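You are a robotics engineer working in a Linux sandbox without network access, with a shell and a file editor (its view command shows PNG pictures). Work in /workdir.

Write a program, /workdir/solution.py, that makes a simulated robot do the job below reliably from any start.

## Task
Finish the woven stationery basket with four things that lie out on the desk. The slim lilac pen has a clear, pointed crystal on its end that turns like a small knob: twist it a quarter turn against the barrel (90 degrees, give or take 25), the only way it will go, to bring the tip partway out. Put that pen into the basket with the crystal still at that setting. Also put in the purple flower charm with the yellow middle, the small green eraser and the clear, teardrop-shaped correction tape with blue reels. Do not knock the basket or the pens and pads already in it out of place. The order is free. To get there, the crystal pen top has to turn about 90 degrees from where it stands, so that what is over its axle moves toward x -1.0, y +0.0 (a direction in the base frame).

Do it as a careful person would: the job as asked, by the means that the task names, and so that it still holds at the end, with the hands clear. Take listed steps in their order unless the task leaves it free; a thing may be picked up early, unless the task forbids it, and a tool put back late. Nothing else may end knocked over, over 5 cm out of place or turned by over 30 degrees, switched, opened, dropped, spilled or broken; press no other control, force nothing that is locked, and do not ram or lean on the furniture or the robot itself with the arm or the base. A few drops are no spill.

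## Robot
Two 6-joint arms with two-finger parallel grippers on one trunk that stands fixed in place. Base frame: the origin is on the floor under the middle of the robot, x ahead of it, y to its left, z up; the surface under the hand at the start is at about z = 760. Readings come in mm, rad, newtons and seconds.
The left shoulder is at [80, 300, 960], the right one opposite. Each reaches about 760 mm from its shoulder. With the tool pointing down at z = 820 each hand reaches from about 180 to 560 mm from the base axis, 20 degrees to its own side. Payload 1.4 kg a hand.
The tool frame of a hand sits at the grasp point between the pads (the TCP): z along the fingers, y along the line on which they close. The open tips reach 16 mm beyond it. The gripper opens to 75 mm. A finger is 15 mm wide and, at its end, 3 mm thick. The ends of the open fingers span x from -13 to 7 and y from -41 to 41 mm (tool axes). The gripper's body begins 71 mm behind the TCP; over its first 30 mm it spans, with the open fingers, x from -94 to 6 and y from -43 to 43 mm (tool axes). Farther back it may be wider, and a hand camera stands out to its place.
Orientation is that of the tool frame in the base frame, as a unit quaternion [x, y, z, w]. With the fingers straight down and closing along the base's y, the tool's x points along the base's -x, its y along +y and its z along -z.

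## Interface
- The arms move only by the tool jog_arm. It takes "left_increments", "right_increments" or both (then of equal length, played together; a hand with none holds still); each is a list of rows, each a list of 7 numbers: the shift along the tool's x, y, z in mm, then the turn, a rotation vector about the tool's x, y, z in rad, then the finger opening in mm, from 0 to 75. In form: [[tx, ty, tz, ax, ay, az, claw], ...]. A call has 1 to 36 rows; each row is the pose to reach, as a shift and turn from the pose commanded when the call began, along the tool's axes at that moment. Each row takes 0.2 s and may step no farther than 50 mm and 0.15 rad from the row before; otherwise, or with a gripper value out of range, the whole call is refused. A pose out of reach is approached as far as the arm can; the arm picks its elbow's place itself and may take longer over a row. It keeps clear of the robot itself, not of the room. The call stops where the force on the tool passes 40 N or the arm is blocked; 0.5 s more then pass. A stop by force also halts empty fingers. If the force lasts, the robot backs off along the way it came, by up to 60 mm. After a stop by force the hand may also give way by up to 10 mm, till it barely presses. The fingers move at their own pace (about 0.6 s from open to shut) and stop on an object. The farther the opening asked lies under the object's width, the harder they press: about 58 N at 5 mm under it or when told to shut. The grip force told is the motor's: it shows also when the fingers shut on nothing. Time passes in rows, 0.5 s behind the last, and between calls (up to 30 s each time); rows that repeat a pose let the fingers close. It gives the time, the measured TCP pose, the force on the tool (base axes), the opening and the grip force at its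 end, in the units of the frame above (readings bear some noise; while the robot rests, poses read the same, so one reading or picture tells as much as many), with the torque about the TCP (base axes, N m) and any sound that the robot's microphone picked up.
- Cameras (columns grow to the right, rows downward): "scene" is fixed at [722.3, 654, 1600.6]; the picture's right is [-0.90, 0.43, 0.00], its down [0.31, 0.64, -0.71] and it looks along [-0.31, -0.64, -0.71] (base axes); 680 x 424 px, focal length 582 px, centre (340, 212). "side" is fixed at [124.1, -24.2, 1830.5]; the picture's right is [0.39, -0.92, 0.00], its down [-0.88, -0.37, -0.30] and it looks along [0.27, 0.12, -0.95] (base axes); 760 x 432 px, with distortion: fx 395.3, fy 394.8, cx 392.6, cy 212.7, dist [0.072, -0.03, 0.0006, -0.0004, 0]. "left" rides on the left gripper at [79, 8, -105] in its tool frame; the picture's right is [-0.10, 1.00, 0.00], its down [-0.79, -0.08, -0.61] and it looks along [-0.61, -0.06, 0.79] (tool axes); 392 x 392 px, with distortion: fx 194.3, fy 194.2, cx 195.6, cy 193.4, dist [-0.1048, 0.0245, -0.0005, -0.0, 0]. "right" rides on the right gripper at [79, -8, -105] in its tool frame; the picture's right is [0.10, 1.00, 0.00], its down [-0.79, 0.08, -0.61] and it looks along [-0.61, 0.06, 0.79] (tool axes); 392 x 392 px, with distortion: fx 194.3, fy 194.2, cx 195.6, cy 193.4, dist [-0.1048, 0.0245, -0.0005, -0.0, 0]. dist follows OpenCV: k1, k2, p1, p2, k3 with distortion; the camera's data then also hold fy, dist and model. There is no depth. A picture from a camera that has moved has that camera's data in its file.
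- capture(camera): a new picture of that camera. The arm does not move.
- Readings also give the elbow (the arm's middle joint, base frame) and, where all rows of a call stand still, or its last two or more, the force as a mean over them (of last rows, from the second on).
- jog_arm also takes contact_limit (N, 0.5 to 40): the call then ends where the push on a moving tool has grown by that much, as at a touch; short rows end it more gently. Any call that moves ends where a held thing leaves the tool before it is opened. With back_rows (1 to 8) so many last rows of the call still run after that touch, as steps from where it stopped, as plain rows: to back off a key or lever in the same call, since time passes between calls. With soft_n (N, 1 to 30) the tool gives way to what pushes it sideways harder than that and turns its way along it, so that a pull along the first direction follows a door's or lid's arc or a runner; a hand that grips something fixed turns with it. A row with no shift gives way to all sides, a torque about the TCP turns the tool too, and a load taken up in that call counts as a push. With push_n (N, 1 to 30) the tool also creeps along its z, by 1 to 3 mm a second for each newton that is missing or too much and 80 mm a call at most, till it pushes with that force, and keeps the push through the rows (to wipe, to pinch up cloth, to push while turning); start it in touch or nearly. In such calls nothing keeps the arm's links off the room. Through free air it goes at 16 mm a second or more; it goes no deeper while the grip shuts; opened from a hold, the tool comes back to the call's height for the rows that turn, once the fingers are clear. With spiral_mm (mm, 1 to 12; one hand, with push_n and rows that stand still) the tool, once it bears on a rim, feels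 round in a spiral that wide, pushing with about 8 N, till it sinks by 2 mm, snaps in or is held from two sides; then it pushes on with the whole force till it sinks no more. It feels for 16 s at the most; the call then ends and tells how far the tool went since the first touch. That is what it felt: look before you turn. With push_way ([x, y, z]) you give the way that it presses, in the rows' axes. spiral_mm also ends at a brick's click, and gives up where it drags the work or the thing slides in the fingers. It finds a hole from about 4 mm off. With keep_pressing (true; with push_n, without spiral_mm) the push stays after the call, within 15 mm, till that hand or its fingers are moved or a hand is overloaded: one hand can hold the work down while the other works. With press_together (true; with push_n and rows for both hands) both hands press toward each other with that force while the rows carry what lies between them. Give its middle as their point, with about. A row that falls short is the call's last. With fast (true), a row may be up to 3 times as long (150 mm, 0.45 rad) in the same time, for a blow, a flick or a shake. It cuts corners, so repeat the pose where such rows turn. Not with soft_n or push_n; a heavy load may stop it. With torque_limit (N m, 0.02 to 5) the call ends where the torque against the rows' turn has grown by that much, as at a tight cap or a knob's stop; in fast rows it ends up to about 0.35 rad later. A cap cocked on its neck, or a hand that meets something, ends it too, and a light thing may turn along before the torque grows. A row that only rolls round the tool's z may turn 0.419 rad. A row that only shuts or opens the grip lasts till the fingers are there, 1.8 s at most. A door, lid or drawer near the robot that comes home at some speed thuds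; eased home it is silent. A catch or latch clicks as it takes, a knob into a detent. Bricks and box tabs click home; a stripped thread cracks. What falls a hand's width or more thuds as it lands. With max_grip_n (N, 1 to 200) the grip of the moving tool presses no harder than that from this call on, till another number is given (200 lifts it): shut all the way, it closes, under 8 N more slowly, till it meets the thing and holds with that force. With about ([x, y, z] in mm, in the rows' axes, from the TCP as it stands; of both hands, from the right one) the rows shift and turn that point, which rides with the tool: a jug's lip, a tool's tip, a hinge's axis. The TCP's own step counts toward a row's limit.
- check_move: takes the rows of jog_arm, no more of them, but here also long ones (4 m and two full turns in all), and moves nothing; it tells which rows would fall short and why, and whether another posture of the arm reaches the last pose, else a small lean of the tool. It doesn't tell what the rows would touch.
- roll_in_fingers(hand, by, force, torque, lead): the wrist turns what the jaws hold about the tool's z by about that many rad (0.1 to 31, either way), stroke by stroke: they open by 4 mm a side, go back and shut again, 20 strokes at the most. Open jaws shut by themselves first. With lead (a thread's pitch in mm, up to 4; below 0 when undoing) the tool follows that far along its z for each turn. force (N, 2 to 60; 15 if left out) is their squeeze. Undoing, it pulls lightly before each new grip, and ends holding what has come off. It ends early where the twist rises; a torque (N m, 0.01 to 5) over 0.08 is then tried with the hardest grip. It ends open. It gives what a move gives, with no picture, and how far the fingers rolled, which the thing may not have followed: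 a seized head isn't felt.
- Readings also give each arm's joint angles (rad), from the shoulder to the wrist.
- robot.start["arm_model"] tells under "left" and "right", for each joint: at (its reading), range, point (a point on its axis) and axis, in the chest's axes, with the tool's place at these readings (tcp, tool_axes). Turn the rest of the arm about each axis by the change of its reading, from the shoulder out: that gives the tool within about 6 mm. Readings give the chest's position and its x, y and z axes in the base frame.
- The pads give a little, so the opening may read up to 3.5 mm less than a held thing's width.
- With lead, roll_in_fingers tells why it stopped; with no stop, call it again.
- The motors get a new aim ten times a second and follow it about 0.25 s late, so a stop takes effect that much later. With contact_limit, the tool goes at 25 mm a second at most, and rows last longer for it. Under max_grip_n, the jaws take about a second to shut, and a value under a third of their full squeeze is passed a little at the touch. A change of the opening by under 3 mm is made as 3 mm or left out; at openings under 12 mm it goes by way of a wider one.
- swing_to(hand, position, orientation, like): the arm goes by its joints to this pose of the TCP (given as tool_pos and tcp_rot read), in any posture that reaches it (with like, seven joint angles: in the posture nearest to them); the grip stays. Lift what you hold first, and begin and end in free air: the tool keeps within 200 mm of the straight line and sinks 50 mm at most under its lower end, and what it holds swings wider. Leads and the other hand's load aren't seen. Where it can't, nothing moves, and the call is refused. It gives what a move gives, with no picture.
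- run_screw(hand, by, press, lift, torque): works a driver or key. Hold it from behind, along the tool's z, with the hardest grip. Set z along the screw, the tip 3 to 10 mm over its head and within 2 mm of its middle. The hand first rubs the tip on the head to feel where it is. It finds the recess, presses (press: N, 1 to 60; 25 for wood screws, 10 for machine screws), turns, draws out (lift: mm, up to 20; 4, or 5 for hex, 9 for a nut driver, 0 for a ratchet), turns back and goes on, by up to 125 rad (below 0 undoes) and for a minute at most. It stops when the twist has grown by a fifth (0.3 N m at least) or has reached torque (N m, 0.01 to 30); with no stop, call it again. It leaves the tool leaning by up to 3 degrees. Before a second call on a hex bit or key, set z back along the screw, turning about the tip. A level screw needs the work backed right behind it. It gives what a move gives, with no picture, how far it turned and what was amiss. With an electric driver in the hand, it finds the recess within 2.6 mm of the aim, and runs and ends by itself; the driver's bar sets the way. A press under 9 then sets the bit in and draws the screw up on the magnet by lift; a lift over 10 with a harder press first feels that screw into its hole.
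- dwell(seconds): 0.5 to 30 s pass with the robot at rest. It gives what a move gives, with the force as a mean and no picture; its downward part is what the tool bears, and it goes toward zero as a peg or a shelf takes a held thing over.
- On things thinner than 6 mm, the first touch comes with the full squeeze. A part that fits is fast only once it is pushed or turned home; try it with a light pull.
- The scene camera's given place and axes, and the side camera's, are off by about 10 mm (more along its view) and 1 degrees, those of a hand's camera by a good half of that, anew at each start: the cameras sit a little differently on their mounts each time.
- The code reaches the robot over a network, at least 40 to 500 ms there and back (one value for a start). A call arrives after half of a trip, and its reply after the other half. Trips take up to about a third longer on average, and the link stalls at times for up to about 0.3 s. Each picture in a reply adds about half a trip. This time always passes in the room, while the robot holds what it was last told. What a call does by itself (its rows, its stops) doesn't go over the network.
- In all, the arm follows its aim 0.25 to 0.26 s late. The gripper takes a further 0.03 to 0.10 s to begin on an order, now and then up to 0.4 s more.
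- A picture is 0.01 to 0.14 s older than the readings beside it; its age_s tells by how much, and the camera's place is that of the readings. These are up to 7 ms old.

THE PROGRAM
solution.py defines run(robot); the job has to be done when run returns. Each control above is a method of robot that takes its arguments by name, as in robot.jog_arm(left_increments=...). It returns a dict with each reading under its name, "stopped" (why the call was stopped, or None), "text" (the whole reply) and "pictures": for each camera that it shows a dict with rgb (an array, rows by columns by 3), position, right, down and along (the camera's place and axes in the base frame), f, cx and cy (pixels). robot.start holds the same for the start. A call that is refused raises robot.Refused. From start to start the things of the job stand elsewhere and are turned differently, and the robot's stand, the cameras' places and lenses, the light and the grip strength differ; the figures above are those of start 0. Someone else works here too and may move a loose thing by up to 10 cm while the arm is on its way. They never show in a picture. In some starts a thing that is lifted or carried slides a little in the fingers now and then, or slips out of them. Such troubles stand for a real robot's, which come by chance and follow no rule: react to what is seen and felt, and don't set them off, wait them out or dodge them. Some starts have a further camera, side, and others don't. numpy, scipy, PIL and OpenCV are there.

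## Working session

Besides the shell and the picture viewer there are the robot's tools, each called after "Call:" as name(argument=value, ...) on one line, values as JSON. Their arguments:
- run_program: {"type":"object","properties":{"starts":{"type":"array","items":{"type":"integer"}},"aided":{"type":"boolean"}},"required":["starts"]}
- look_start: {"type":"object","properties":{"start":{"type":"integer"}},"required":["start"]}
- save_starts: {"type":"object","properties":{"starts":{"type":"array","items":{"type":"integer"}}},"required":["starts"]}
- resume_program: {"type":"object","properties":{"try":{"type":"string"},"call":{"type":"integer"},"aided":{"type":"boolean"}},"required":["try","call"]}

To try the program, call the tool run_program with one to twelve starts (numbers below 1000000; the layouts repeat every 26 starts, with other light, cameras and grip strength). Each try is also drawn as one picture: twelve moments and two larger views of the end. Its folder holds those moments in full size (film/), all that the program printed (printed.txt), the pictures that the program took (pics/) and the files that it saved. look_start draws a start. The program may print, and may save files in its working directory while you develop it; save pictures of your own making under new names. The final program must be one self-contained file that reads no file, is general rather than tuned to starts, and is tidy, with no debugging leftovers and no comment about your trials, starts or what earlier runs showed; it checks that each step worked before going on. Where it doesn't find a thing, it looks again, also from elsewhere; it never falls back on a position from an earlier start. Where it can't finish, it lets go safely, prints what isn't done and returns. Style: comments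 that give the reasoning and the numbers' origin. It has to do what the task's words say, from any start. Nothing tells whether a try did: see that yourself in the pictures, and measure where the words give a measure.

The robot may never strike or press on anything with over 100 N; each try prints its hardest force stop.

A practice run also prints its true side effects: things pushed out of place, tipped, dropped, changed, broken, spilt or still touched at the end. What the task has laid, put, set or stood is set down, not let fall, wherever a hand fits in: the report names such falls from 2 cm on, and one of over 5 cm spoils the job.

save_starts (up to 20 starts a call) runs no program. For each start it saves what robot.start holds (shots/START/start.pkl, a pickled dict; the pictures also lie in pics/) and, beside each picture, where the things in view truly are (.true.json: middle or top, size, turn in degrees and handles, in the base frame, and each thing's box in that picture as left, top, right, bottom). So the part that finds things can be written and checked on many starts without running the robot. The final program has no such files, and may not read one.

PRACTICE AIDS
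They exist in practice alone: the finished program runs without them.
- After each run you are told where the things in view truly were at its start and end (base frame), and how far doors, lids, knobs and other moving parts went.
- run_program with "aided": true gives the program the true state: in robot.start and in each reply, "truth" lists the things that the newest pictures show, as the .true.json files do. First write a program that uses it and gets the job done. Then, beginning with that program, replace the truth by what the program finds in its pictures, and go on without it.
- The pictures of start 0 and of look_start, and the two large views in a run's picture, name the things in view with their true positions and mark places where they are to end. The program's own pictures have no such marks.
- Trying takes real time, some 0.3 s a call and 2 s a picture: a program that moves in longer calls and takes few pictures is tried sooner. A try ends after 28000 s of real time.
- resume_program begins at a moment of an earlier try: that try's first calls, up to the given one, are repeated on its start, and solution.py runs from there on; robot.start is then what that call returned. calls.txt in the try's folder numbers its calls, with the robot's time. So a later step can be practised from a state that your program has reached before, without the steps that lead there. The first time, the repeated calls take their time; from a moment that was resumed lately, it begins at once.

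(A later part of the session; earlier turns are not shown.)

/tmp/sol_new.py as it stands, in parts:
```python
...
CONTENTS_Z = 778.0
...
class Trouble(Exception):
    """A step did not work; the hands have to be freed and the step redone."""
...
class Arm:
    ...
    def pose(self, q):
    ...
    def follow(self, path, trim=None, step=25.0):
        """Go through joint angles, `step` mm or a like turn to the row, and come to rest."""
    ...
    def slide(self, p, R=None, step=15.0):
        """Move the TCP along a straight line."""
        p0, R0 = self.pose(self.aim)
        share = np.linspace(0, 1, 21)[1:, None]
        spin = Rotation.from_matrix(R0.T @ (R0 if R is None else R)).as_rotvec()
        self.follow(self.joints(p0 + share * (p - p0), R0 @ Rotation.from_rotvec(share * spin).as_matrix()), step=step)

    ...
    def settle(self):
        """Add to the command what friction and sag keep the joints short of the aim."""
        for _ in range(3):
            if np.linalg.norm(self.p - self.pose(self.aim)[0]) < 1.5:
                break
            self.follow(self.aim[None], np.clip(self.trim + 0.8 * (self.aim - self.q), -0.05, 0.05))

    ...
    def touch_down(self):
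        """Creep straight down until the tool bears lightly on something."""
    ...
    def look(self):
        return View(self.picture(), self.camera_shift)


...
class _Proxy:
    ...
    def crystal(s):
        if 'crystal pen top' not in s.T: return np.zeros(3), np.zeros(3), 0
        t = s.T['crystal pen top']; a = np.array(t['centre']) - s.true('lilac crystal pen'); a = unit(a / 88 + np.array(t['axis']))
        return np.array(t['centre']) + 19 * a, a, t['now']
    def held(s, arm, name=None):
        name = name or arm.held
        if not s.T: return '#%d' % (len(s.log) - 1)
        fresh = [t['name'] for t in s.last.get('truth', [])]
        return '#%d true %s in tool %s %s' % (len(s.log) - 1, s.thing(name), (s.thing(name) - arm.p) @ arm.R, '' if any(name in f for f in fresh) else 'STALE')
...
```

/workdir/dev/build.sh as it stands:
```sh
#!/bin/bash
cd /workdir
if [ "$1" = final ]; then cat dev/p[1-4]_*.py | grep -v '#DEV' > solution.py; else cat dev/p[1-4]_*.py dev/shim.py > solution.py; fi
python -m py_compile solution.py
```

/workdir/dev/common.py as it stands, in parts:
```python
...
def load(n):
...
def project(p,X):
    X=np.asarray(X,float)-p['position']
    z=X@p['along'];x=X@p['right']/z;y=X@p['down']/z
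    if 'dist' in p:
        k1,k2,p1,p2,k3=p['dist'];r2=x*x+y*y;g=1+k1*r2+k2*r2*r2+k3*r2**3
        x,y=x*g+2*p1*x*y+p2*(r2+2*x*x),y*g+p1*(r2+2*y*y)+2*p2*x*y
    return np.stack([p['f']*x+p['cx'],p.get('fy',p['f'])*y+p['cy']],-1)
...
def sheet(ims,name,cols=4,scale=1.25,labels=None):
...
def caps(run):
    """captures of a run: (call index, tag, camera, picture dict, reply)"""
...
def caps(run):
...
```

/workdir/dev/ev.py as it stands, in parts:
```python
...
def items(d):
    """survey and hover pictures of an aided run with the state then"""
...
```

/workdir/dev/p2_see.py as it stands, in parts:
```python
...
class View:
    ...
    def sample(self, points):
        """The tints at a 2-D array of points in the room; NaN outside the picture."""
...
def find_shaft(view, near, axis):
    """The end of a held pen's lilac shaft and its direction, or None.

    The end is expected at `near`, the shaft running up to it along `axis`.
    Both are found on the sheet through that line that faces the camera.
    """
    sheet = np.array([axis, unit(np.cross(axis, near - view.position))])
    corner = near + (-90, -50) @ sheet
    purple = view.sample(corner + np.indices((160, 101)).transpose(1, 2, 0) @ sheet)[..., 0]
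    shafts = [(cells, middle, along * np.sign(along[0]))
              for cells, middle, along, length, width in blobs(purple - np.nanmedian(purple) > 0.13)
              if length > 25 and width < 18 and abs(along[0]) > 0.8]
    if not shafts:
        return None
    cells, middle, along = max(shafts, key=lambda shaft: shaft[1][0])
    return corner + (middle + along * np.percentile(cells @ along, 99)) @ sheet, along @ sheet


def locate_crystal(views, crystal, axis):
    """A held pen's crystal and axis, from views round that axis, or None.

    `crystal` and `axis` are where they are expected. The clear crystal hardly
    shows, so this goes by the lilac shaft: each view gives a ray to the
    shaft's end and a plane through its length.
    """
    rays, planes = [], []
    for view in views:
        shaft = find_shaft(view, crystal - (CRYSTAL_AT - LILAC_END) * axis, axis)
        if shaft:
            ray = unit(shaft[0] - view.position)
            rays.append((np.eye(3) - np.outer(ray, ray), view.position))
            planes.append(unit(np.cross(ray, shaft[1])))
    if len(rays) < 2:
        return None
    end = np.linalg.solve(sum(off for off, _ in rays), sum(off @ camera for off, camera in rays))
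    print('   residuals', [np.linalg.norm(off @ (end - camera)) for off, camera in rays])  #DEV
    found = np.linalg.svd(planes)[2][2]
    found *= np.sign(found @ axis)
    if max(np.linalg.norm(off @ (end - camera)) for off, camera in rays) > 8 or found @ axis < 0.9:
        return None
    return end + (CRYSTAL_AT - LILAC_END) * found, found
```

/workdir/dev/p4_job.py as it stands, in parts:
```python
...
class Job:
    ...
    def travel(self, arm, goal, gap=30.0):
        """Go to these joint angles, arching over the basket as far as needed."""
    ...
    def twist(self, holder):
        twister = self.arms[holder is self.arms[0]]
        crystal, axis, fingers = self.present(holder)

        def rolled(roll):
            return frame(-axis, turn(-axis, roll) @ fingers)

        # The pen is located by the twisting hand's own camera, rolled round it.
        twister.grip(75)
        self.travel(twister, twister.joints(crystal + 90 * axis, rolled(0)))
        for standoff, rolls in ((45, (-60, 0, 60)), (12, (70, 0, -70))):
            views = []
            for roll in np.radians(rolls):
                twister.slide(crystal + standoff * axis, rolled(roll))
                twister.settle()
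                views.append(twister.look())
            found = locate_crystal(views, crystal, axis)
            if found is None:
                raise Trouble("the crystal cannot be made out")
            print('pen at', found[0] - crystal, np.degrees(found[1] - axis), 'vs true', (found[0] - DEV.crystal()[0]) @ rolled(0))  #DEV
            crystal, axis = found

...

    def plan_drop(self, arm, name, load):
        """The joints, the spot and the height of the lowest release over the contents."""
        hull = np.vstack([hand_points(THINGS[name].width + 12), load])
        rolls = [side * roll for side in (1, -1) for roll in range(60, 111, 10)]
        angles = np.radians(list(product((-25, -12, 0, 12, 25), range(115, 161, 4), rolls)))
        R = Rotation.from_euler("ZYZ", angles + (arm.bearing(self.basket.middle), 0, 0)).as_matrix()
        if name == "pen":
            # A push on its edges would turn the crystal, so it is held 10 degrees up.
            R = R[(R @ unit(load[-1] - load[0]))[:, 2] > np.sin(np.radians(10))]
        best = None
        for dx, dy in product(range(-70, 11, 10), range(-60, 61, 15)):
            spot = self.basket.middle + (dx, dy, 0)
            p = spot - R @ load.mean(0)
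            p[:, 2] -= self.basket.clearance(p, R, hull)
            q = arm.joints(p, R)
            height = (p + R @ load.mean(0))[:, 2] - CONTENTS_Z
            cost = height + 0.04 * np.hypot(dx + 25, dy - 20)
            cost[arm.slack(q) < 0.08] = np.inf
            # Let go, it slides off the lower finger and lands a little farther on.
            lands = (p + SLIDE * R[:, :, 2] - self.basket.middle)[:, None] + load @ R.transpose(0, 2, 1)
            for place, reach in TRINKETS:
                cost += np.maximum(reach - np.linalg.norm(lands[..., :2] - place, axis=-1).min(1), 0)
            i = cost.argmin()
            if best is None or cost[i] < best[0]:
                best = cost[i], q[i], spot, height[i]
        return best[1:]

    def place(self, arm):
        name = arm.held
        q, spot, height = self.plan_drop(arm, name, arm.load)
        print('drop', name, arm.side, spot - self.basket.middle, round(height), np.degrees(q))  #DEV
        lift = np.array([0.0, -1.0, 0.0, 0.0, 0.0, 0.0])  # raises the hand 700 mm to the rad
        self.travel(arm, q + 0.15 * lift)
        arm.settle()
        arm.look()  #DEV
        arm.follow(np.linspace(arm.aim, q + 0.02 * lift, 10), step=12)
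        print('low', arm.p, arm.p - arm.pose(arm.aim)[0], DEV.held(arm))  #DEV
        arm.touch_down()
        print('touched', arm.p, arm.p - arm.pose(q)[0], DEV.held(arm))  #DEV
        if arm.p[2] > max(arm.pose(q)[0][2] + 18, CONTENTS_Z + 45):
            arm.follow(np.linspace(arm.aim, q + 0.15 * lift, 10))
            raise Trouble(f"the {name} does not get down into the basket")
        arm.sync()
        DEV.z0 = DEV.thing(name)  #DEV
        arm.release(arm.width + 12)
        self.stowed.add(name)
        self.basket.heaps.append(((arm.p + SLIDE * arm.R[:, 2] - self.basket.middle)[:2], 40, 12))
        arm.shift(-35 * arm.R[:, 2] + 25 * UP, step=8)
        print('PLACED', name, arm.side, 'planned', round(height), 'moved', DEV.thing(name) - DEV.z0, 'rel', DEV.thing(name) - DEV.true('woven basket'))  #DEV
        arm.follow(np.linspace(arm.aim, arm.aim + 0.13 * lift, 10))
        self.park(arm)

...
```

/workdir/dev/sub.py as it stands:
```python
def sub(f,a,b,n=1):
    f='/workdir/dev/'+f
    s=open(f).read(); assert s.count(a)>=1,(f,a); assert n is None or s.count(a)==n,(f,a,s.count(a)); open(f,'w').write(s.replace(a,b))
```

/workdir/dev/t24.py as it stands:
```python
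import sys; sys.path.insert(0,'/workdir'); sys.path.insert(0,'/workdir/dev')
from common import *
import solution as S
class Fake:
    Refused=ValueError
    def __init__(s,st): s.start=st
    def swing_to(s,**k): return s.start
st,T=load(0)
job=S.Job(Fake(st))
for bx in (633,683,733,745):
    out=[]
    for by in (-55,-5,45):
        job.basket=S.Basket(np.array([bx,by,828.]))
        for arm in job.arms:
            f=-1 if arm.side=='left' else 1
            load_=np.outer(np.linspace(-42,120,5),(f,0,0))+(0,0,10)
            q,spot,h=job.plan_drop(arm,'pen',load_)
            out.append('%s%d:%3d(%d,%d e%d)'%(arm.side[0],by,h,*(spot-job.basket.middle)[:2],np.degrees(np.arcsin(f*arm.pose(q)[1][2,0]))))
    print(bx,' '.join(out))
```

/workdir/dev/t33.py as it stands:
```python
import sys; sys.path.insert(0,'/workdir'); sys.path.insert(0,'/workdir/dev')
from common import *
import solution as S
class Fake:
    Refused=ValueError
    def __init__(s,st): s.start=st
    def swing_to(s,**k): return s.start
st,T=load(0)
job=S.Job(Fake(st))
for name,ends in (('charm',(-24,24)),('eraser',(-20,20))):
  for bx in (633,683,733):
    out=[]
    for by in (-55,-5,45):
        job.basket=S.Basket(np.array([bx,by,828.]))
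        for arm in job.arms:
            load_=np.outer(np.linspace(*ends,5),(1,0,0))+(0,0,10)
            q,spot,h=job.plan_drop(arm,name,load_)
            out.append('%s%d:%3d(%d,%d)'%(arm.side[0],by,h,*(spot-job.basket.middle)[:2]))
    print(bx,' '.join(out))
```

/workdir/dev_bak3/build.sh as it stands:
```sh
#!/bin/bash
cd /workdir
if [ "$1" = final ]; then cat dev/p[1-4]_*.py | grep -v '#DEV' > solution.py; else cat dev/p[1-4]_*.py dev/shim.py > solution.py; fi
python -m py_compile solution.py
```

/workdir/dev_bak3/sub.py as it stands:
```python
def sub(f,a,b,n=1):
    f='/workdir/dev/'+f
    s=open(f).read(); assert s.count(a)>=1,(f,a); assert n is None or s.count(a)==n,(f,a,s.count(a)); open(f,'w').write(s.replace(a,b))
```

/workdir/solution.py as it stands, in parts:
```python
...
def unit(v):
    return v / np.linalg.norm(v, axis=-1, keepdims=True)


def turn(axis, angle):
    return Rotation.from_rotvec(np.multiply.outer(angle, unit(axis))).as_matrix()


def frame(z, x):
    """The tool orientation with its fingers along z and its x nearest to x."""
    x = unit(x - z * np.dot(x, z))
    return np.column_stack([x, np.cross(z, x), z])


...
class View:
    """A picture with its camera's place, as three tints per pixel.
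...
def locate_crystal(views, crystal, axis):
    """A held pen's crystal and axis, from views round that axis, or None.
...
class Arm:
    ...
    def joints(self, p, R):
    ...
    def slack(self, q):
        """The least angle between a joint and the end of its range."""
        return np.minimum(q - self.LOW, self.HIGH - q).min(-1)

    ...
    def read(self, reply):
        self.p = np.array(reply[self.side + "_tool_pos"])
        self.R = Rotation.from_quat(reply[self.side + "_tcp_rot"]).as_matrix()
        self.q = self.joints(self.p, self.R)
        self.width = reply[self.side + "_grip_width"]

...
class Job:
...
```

```bash
cd /workdir; sed -n 56,80p dev/common.py; python - <<'E'
import sys; sys.path.insert(0,'dev')
from common import *
C=caps('/workdir/runs/020_start22')
sel=[c for c in C if 255<c[0]<290 and ('twist' in c[1] or 'present' in c[1])]
print([(c[0],c[1][-20:],c[2]) for c in sel])
sheet([c[3]['rgb'] for c in sel],'c22.png',cols=4,scale=1,labels=[c[0] for c in sel])
E
```

```text
            out.append((i,tag,c,dict(p,rgb=cv2.imread(f)[...,::-1].copy()),r))
    return out
def caps(d):
    """d like '009_start2'"""
    d='/workdir/runs/'+d if '_' in str(d) else glob.glob(f'/workdir/runs/{int(d):03d}_start*')[0]
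    L=pickle.load(open(d+'/log.pkl','rb'));out=[]
    files=sorted(glob.glob(d+'/pics/*.png'),key=lambda f:int(os.path.basename(f).split('_')[0]))
    later=[f for f in files if not os.path.basename(f).startswith('000')]
    for i,(name,kw,r,tag) in enumerate(L):
        for c,p in r['pictures'].items():
            f=f'{d}/pics/000_{c}.png' if i==0 else later.pop(0)
            assert f.endswith(c+'.png')
            out.append((i,tag,c,dict(p,rgb=cv2.imread(f)[...,::-1].copy()),r))
    return out
DATA=['008_start1']+[f'009_start{i}' for i in range(2,10)]
def calview(d,c):
    from see import View
    from scipy.spatial.transform import Rotation
    x=pickle.load(open('/workdir/dev/shift.pkl','rb'))[d,c[2]]
    v=View(c[3]);v.position=v.position+Rotation.from_quat(c[4][c[2]+'_tcp_rot']).as_matrix()@x
    return vTraceback (most recent call last):
  File "<stdin>", line 3, in <module>
  File "/workdir/dev/common.py", line 61, in caps
    L=pickle.load(open(d+'/log.pkl','rb'));out=[]
                  ~~~~^^^^^^^^^^^^^^^^^^^
FileNotFoundError: [Errno 2] No such file or directory: '/workdir/runs//workdir/runs/020_start22/log.pkl'
```

```bash
cd /workdir; python - <<'E'
import sys; sys.path.insert(0,'dev')
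from common import *
C=caps('020_start22')
sel=[c for c in C if ('twist' in c[1] or 'present' in c[1])][:12]
print([(c[0],c[1][-20:],c[2]) for c in sel])
sheet([c[3]['rgb'] for c in sel],'c22.png',cols=4,scale=1,labels=[c[0] for c in sel])
E
```

```text
[(257, 'present>look>picture', 'right'), (263, 'w>twist>look>picture', 'left'), (267, 'w>twist>look>picture', 'left'), (269, 'w>twist>look>picture', 'left'), (359, 'present>look>picture', 'right'), (365, 'w>twist>look>picture', 'left'), (369, 'w>twist>look>picture', 'left'), (374, 'w>twist>look>picture', 'left'), (469, 'present>look>picture', 'left'), (475, 'w>twist>look>picture', 'right'), (478, 'w>twist>look>picture', 'right'), (480, 'w>twist>look>picture', 'right')]
```

View /workdir/view/c22.png

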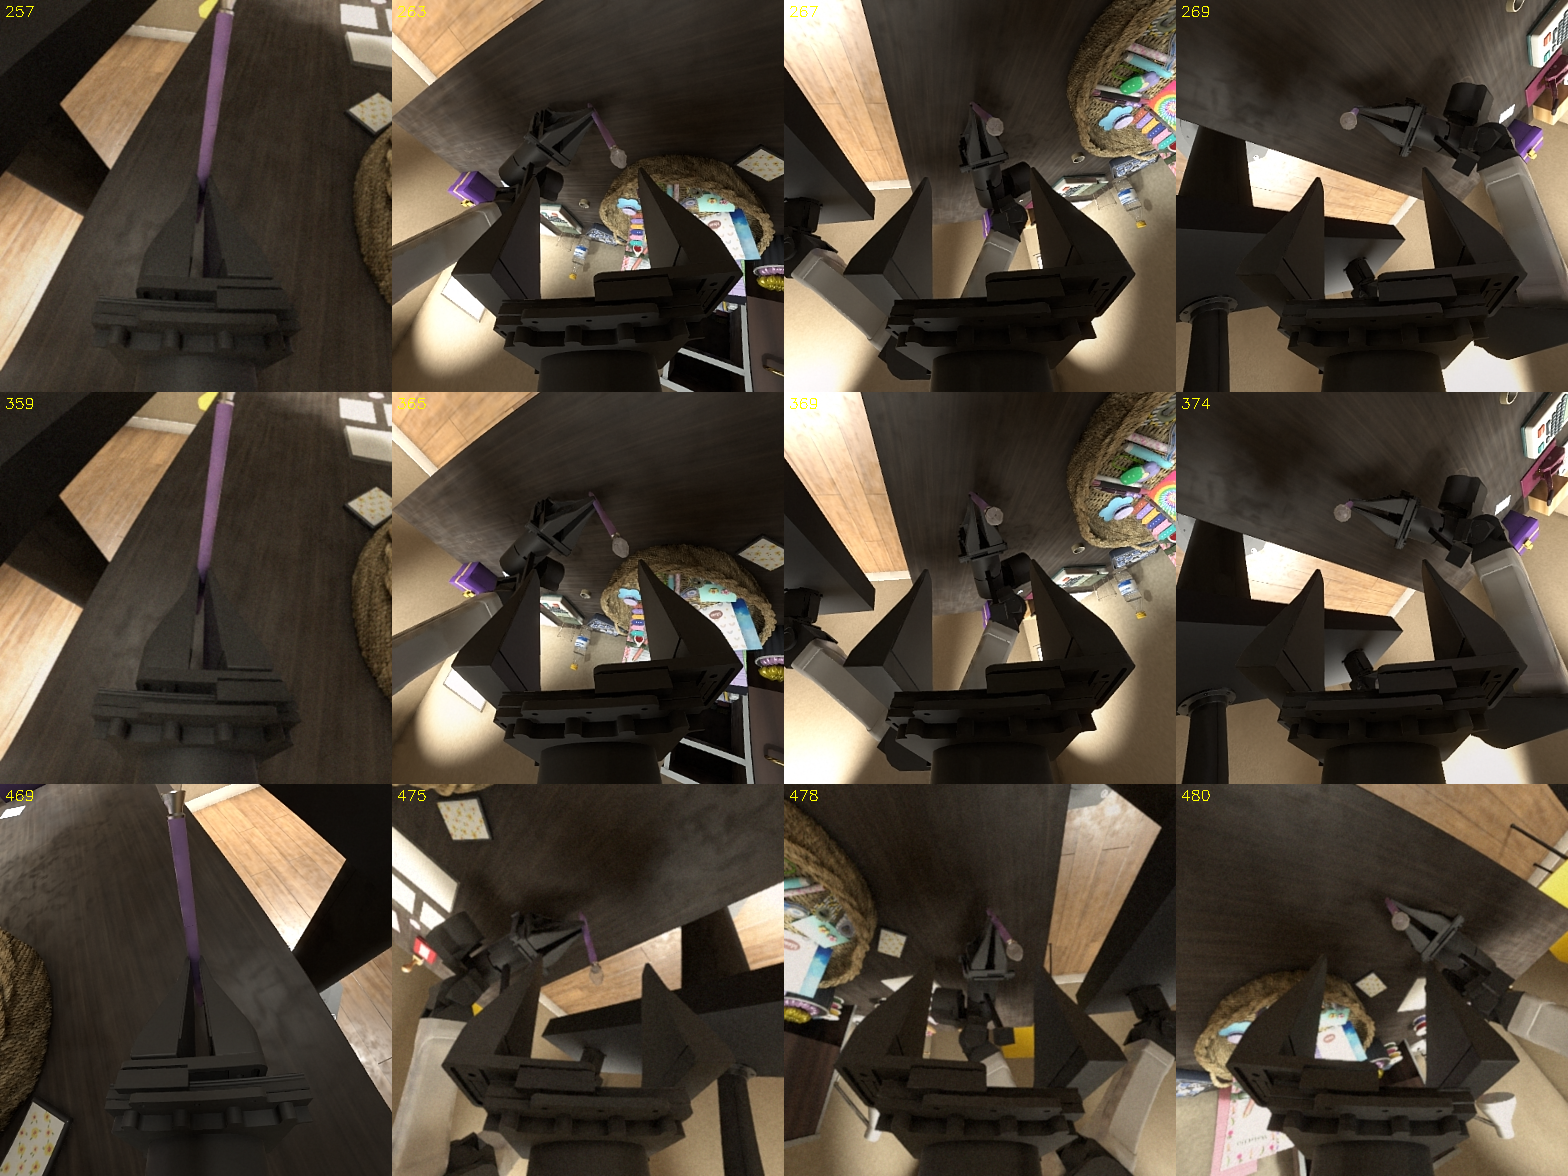

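```bash
cd /workdir; cat > dev/t41.py <<'E'
import sys; sys.path.insert(0,'/workdir'); sys.path.insert(0,'/workdir/dev')
from common import *
import solution as S, io, contextlib
from scipy.spatial.transform import Rotation
st,T=load(0)
class Fake:
    Refused=ValueError
    def __init__(s,st): s.start=st
    def swing_to(s,**k): return s.start
job=S.Job(Fake(st)); L,Rr=job.arms
pic=st['pictures']['left']; R0=Rotation.from_quat(st['left_tcp_rot']).as_matrix(); p0=np.array(st['left_tool_pos'])
rel={k:np.array(pic[k])@R0 for k in('right','down','along')}; cam=(np.array(pic['position'])-p0)@R0
z=np.linspace(-60,16,20); kn=(-60,-36,-20,0,16)
def render(p,R,c,a):
    q=dict(pic,position=p+R@cam,**{k:R@v for k,v in rel.items()})
    im=np.full((392,392,3),(60,56,52),np.uint8)
    def ball(X,r,col):
        d=(X-q['position'])@q['along']; uv=project(q,X)
        cv2.circle(im,tuple((uv*16).astype(int)),int(16*r*q['f']/d),col,-1,cv2.LINE_AA,4)
    for s in np.arange(0,128,1.): ball(c+(s-150)*a,3.8,(105,62,120) if not 30<s<52 else (30,30,30))
    for s in np.arange(131,140,1.): ball(c+(s-150)*a,4.2,(150,150,150))
    for s in (-3,0,3): ball(c+s*a,7.5,(140,135,135))
    for sg in (1,-1):
        P=np.array([(x,sg*y,zz) for zz in z for x in(np.interp(zz,kn,(-60,-37,-29,-16,-2)),5.5) for y in (37.5,np.interp(zz,kn,(63,57,49.7,43.6,41)))])
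        cv2.fillConvexPoly(im,cv2.convexHull(project(q,p+P@R.T).astype(np.int32)),(35,35,35))
    P=np.array(list(S.product((6,-94),(-43,43),(-71,-90))))
    cv2.fillConvexPoly(im,cv2.convexHull(project(q,p+P@R.T).astype(np.int32)),(35,35,35))
    return dict(q,rgb=im)
axis=Rotation.from_euler("ZY",[105,27],degrees=True).apply(S.UP); crystal=np.array([330,-30,940.]); fingers=S.unit(axis*axis[2]-S.UP)
rolled=lambda r:S.frame(-axis,S.turn(-axis,r)@fingers)
for standoff,aside,rolls in ((45,0,(-60,0,60)),(45,25,(-60,0,60)),(45,40,(-60,0,60)),(45,55,(-60,0,60)),(45,40,(-75,-25,25,75)),(45,25,(-75,-25,25,75))):
    out=[]
    for mag in (20,35,50):
        rng=np.random.default_rng(0); ok=0;errs=[]
        for k in range(60):
            e=S.unit(rng.normal(size=3))*mag; a=S.unit(axis+rng.normal(size=3)*0.06)
            ps=[render(crystal+standoff*axis+aside*rolled(r)[:,0]+rng.normal(size=3)*1.5,rolled(r),crystal+e,a) for r in np.radians(rolls)]
            with contextlib.redirect_stdout(io.StringIO()): f=S.locate_crystal([S.View(p) for p in ps],crystal,axis)
            if f is not None: ok+=1; errs.append(np.linalg.norm(f[0]-crystal-e))
        out.append('%d: %d/60 err %.0f max %.0f'%(mag,ok,np.median(errs),max(errs)))
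    print(standoff,aside,rolls,out)
    if aside==40: sheet([p['rgb'] for p in ps],'syn.png',scale=1)
for holder,tw in ((L,Rr),(Rr,L)):
    for bx in (610,683,755):
        ax=Rotation.from_euler("ZY",[-105*holder.sign,27],degrees=True).apply(S.UP); c=np.array([bx-360,30.*holder.sign,940]); fg=S.unit(ax*ax[2]-S.UP)
        ro=lambda r:S.frame(-ax,S.turn(-ax,r)@fg)
        print(holder.side,bx,[[round(float(tw.slack(tw.joints(c+45*ax+a*ro(r)[:,0],ro(r)))),2) for r in np.radians((-75,-60,0,60,75))] for a in (0,40)])
E
python dev/t41.py
```

```text
45 0 (-60, 0, 60) ['20: 60/60 err 4 max 6', '35: 54/60 err 4 max 10', '50: 43/60 err 3 max 10']
45 25 (-60, 0, 60) ['20: 60/60 err 3 max 4', '35: 58/60 err 3 max 6', '50: 48/60 err 2 max 8']
45 40 (-60, 0, 60) ['20: 60/60 err 2 max 3', '35: 58/60 err 2 max 4', '50: 51/60 err 2 max 6']
45 55 (-60, 0, 60) ['20: 60/60 err 2 max 3', '35: 60/60 err 2 max 3', '50: 52/60 err 2 max 5']
45 40 (-75, -25, 25, 75) ['20: 60/60 err 2 max 3', '35: 60/60 err 2 max 4', '50: 54/60 err 2 max 6']
45 25 (-75, -25, 25, 75) ['20: 60/60 err 3 max 3', '35: 60/60 err 2 max 9', '50: 54/60 err 2 max 10']
left 610 [[0.58, 0.75, 0.69, 0.71, 0.72], [0.45, 0.71, 0.76, 0.76, 0.76]]
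left 683 [[0.39, 0.65, 0.63, 0.64, 0.65], [0.28, 0.55, 0.71, 0.71, 0.72]]
left 755 [[0.25, 0.52, 0.51, 0.51, 0.53], [0.16, 0.42, 0.62, 0.62, 0.62]]
right 610 [[0.72, 0.71, 0.69, 0.75, 0.58], [0.76, 0.76, 0.76, 0.71, 0.45]]
right 683 [[0.65, 0.64, 0.63, 0.65, 0.39], [0.72, 0.71, 0.71, 0.55, 0.28]]
right 755 [[0.53, 0.5, 0.51, 0.52, 0.25], [0.62, 0.62, 0.62, 0.42, 0.16]]
```

```bash
cd /workdir; python - <<'E'
import sys; sys.path.insert(0,'dev')
from sub import sub
sub('p2_see.py','''    corner = near + (-90, -50) @ sheet
    purple = view.sample(corner + np.indices((160, 101)).transpose(1, 2, 0) @ sheet)[..., 0]''','''    corner = near + (-120, -70) @ sheet
    purple = view.sample(corner + np.indices((200, 141)).transpose(1, 2, 0) @ sheet)[..., 0]''')
E
dev/build.sh; python dev/t41.py | head -6; grep -ln "find_shaft\|locate_crystal" dev/t*.py
```

```text
45 0 (-60, 0, 60) ['20: 60/60 err 4 max 6', '35: 60/60 err 3 max 12', '50: 50/60 err 3 max 16']
45 25 (-60, 0, 60) ['20: 60/60 err 3 max 4', '35: 60/60 err 3 max 4', '50: 55/60 err 2 max 9']
45 40 (-60, 0, 60) ['20: 60/60 err 3 max 4', '35: 60/60 err 2 max 4', '50: 56/60 err 2 max 4']
45 55 (-60, 0, 60) ['20: 60/60 err 2 max 3', '35: 60/60 err 2 max 3', '50: 59/60 err 2 max 4']
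45 40 (-75, -25, 25, 75) ['20: 60/60 err 2 max 3', '35: 60/60 err 2 max 3', '50: 59/60 err 2 max 6']
45 25 (-75, -25, 25, 75) ['20: 60/60 err 3 max 4', '35: 60/60 err 2 max 4', '50: 57/60 err 2 max 16']
dev/t14.py
dev/t41.py
```

```bash
cd /workdir; cat > dev/t42.py <<'E'
import sys; sys.path.insert(0,'/workdir'); sys.path.insert(0,'/workdir/dev')
from common import *
import solution as S, types
from scipy.spatial.transform import Rotation
O=types.ModuleType('O'); exec(open('dev_bak3/p1_base.py').read()+open('dev_bak3/p2_see.py').read(),O.__dict__)
n=0;same=0
for d in sorted(glob.glob('runs/01[0-8]_*')+glob.glob('runs/02*')):
    d=os.path.basename(d)
    try: C=caps(d)
    except Exception as e: continue
    k=0
    for c in C:
        if 'present' in c[1]: k=0
        elif 'twist' in c[1]: k+=1
        else: continue
        p=np.array(c[4][c[2]+'_tool_pos']);R=Rotation.from_quat(c[4][c[2]+'_tcp_rot']).as_matrix()
        if 'present' in c[1]: near,ax=p+R@(65,0,12),R[:,0]
        else: ax=-R[:,2]; near=p-((45 if k<=3 else 12)+22)*ax
        v=S.View(c[3]); a=O.find_shaft(v,near,ax); b=S.find_shaft(v,near,ax); n+=1
        if a is None or b is None or np.linalg.norm(a[0]-b[0])>2: print(d,c[0],k,None if a is None else (a[0]-near)@R,None if b is None else (b[0]-near)@R)
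        else: same+=1
print(n,same)
E
python dev/t42.py
```

```text
010_start2 45 1 [  0.    0.  -65.9] [ -0.   -0.4 -73.8]
010_start2 57 4 [ -4.5  46.7 -17. ] [-0.   0.3 -1. ]
012_start2 43 2 [  0.    0.2 -64.9] [ -0.   -0.4 -74. ]
012_start3 40 1 None None
012_start3 44 2 None None
012_start3 56 4 None [-1.1 11.1 72. ]
012_start3 82 11 None None
012_start4 35 1 [  0.    0.1 -54. ] None
012_start4 38 2 [ -0.   -0.3 -66.8] [ -0.1  -1.  -75.8]
016_start21 404 1 None None
016_start21 411 3 None None
020_start22 267 2 None [-0.9  9.6 88. ]
020_start22 269 3 None None
020_start22 369 2 None None
020_start22 374 3 None None
231 216
```

```bash
cd /workdir; python - <<'E'
import sys; sys.path.insert(0,'dev')
from sub import sub
sub('p4_job.py','''        # The pen is located by the twisting hand's own camera, rolled round it.
''','''        # The pen is located by the twisting hand's own camera, rolled round it. The
        # two arms' readings can be 40 mm apart, so the first round keeps well aside:
        # seen end-on, the shaft would hide behind the crystal.
''')
sub('p4_job.py','''        for standoff, rolls in ((45, (-60, 0, 60)), (12, (70, 0, -70))):''','''        for aside, standoff, rolls in ((50, 55, (-66, -22, 22, 66)), (0, 12, (70, 0, -70))):''')
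sub('p4_job.py','''twister.slide(crystal + standoff * axis, rolled(roll))''','''twister.slide(crystal + rolled(roll) @ (aside, 0, -standoff), rolled(roll))''')
sub('p2_see.py','''for off, camera in rays) > 8 or''','''for off, camera in rays) > 10 or''')
sub('p4_job.py','''        q, spot, height = self.plan_drop(arm, name, arm.load)
        print('drop', name, arm.side, spot - self.basket.middle, round(height), np.degrees(q))  #DEV
        lift = np.array([0.0, -1.0, 0.0, 0.0, 0.0, 0.0])  # raises the hand 700 mm to the rad
        self.travel(arm, q + 0.15 * lift)
        arm.settle()
        arm.look()  #DEV
        arm.follow(np.linspace(arm.aim, q + 0.02 * lift, 10), step=12)
        print('low', arm.p, arm.p - arm.pose(arm.aim)[0], DEV.held(arm))  #DEV
        arm.touch_down()
        print('touched', arm.p, arm.p - arm.pose(q)[0], DEV.held(arm))  #DEV
        if arm.p[2] > max(arm.pose(q)[0][2] + 18, CONTENTS_Z + 45):
            arm.follow(np.linspace(arm.aim, q + 0.15 * lift, 10))
            raise Trouble(f"the {name} does not get down into the basket")
''','''        lift = np.array([0.0, -1.0, 0.0, 0.0, 0.0, 0.0])  # raises the hand 700 mm to the rad
        # A hand that stops high has met something, and tries another spot. If that
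        # happens again, it is more likely the stretched arm that reads too high.
        for leeway in (18, 28, 38):
            q, spot = self.plan_drop(arm)
            print('drop', name, arm.side, spot, DEV.height, np.degrees(q))  #DEV
            self.travel(arm, q + 0.15 * lift)
            arm.settle()
            arm.look()  #DEV
            arm.follow(np.linspace(arm.aim, q + 0.02 * lift, 10), step=12)
            print('low', arm.p, arm.p - arm.pose(arm.aim)[0], DEV.held(arm))  #DEV
            arm.touch_down()
            print('touched', arm.p, arm.p - arm.pose(q)[0], DEV.held(arm))  #DEV
            if arm.p[2] < max(arm.pose(q)[0][2], CONTENTS_Z + 27) + leeway:
                break
            arm.follow(np.linspace(arm.aim, q + 0.15 * lift, 10))
            self.basket.heaps.append((spot, 25, 12))
        else:
            raise Trouble(f"the {name} does not get down into the basket")
''')
sub('p4_job.py',"""'planned', round(height)""","""'planned', DEV.height""")
sub('p4_job.py','''    def plan_drop(self, arm, name, load):
        """The joints, the spot and the height of the lowest release over the contents."""
''','''    def plan_drop(self, arm):
        """The joints for the lowest release over the contents, and its spot in the basket."""
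        name, load = arm.held, arm.load
''')
sub('p4_job.py','''            spot = self.basket.middle + (dx, dy, 0)
            p = spot - R @ load.mean(0)
''','''            p = self.basket.middle + (dx, dy, 0) - R @ load.mean(0)
''')
sub('p4_job.py','''                best = cost[i], q[i], spot, height[i]
''','''                best = cost[i], q[i], (dx, dy)
                DEV.height = round(height[i])  #DEV
''')
sub('t41.py','for standoff,aside,rolls in (','for standoff,aside,rolls in ((55,50,(-66,-22,22,66)),) or (')
sub('t41.py','c+45*ax','c+55*ax')
sub('t41.py','(-75,-60,0,60,75))] for a in (0,40)','(-66,-22,22,66))] for a in (50,)')
for f in ('t24.py','t33.py'):
    s=open('dev/'+f).read()
    s=s.replace("q,spot,h=job.plan_drop(arm,'pen',load_)","arm.held,arm.load='pen',load_;q,spot=job.plan_drop(arm);h=S.DEV.height").replace("q,spot,h=job.plan_drop(arm,name,load_)","arm.held,arm.load=name,load_;q,spot=job.plan_drop(arm);h=S.DEV.height").replace("*(spot-job.basket.middle)[:2]","*spot").replace("st,T=load(0)","st,T=load(0);S.DEV=Fake(st)")
    open('dev/'+f,'w').write(s)
E
dev/build.sh; python dev/t41.py; python dev/t24.py
```

```text
55 50 (-66, -22, 22, 66) ['20: 60/60 err 2 max 3', '35: 60/60 err 2 max 3', '50: 60/60 err 2 max 6']
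left 610 [[0.57, 0.73, 0.74, 0.73]]
left 683 [[0.41, 0.69, 0.7, 0.7]]
left 755 [[0.28, 0.61, 0.62, 0.61]]
right 610 [[0.73, 0.74, 0.74, 0.57]]
right 683 [[0.7, 0.7, 0.7, 0.41]]
right 755 [[0.61, 0.62, 0.61, 0.28]]
633 l-55: 19(-50,15 e12) r-55: 18(0,30 e10) l-5: 17(-40,15 e10) r-5: 18(0,45 e10) l45: 17(-30,15 e10) r45: 19(0,45 e11)
683 l-55: 28(-50,-30 e13) r-55: 18(0,30 e10) l-5: 19(-40,0 e10) r-5: 20(0,45 e12) l45: 19(-50,15 e12) r45: 23(0,60 e15)
733 l-55: 55(-40,30 e14) r-55: 25(0,60 e15) l-5: 41(-40,15 e13) r-5: 49(-10,60 e16) l45: 34(-40,15 e12) r45: 58(-60,-60 e10)
745 l-55: 62(-40,30 e15) r-55: 34(0,60 e16) l-5: 50(-40,15 e14) r-5: 59(-10,60 e18) l45: 39(-10,60 e14) r45: 65(-70,-60 e10)
```

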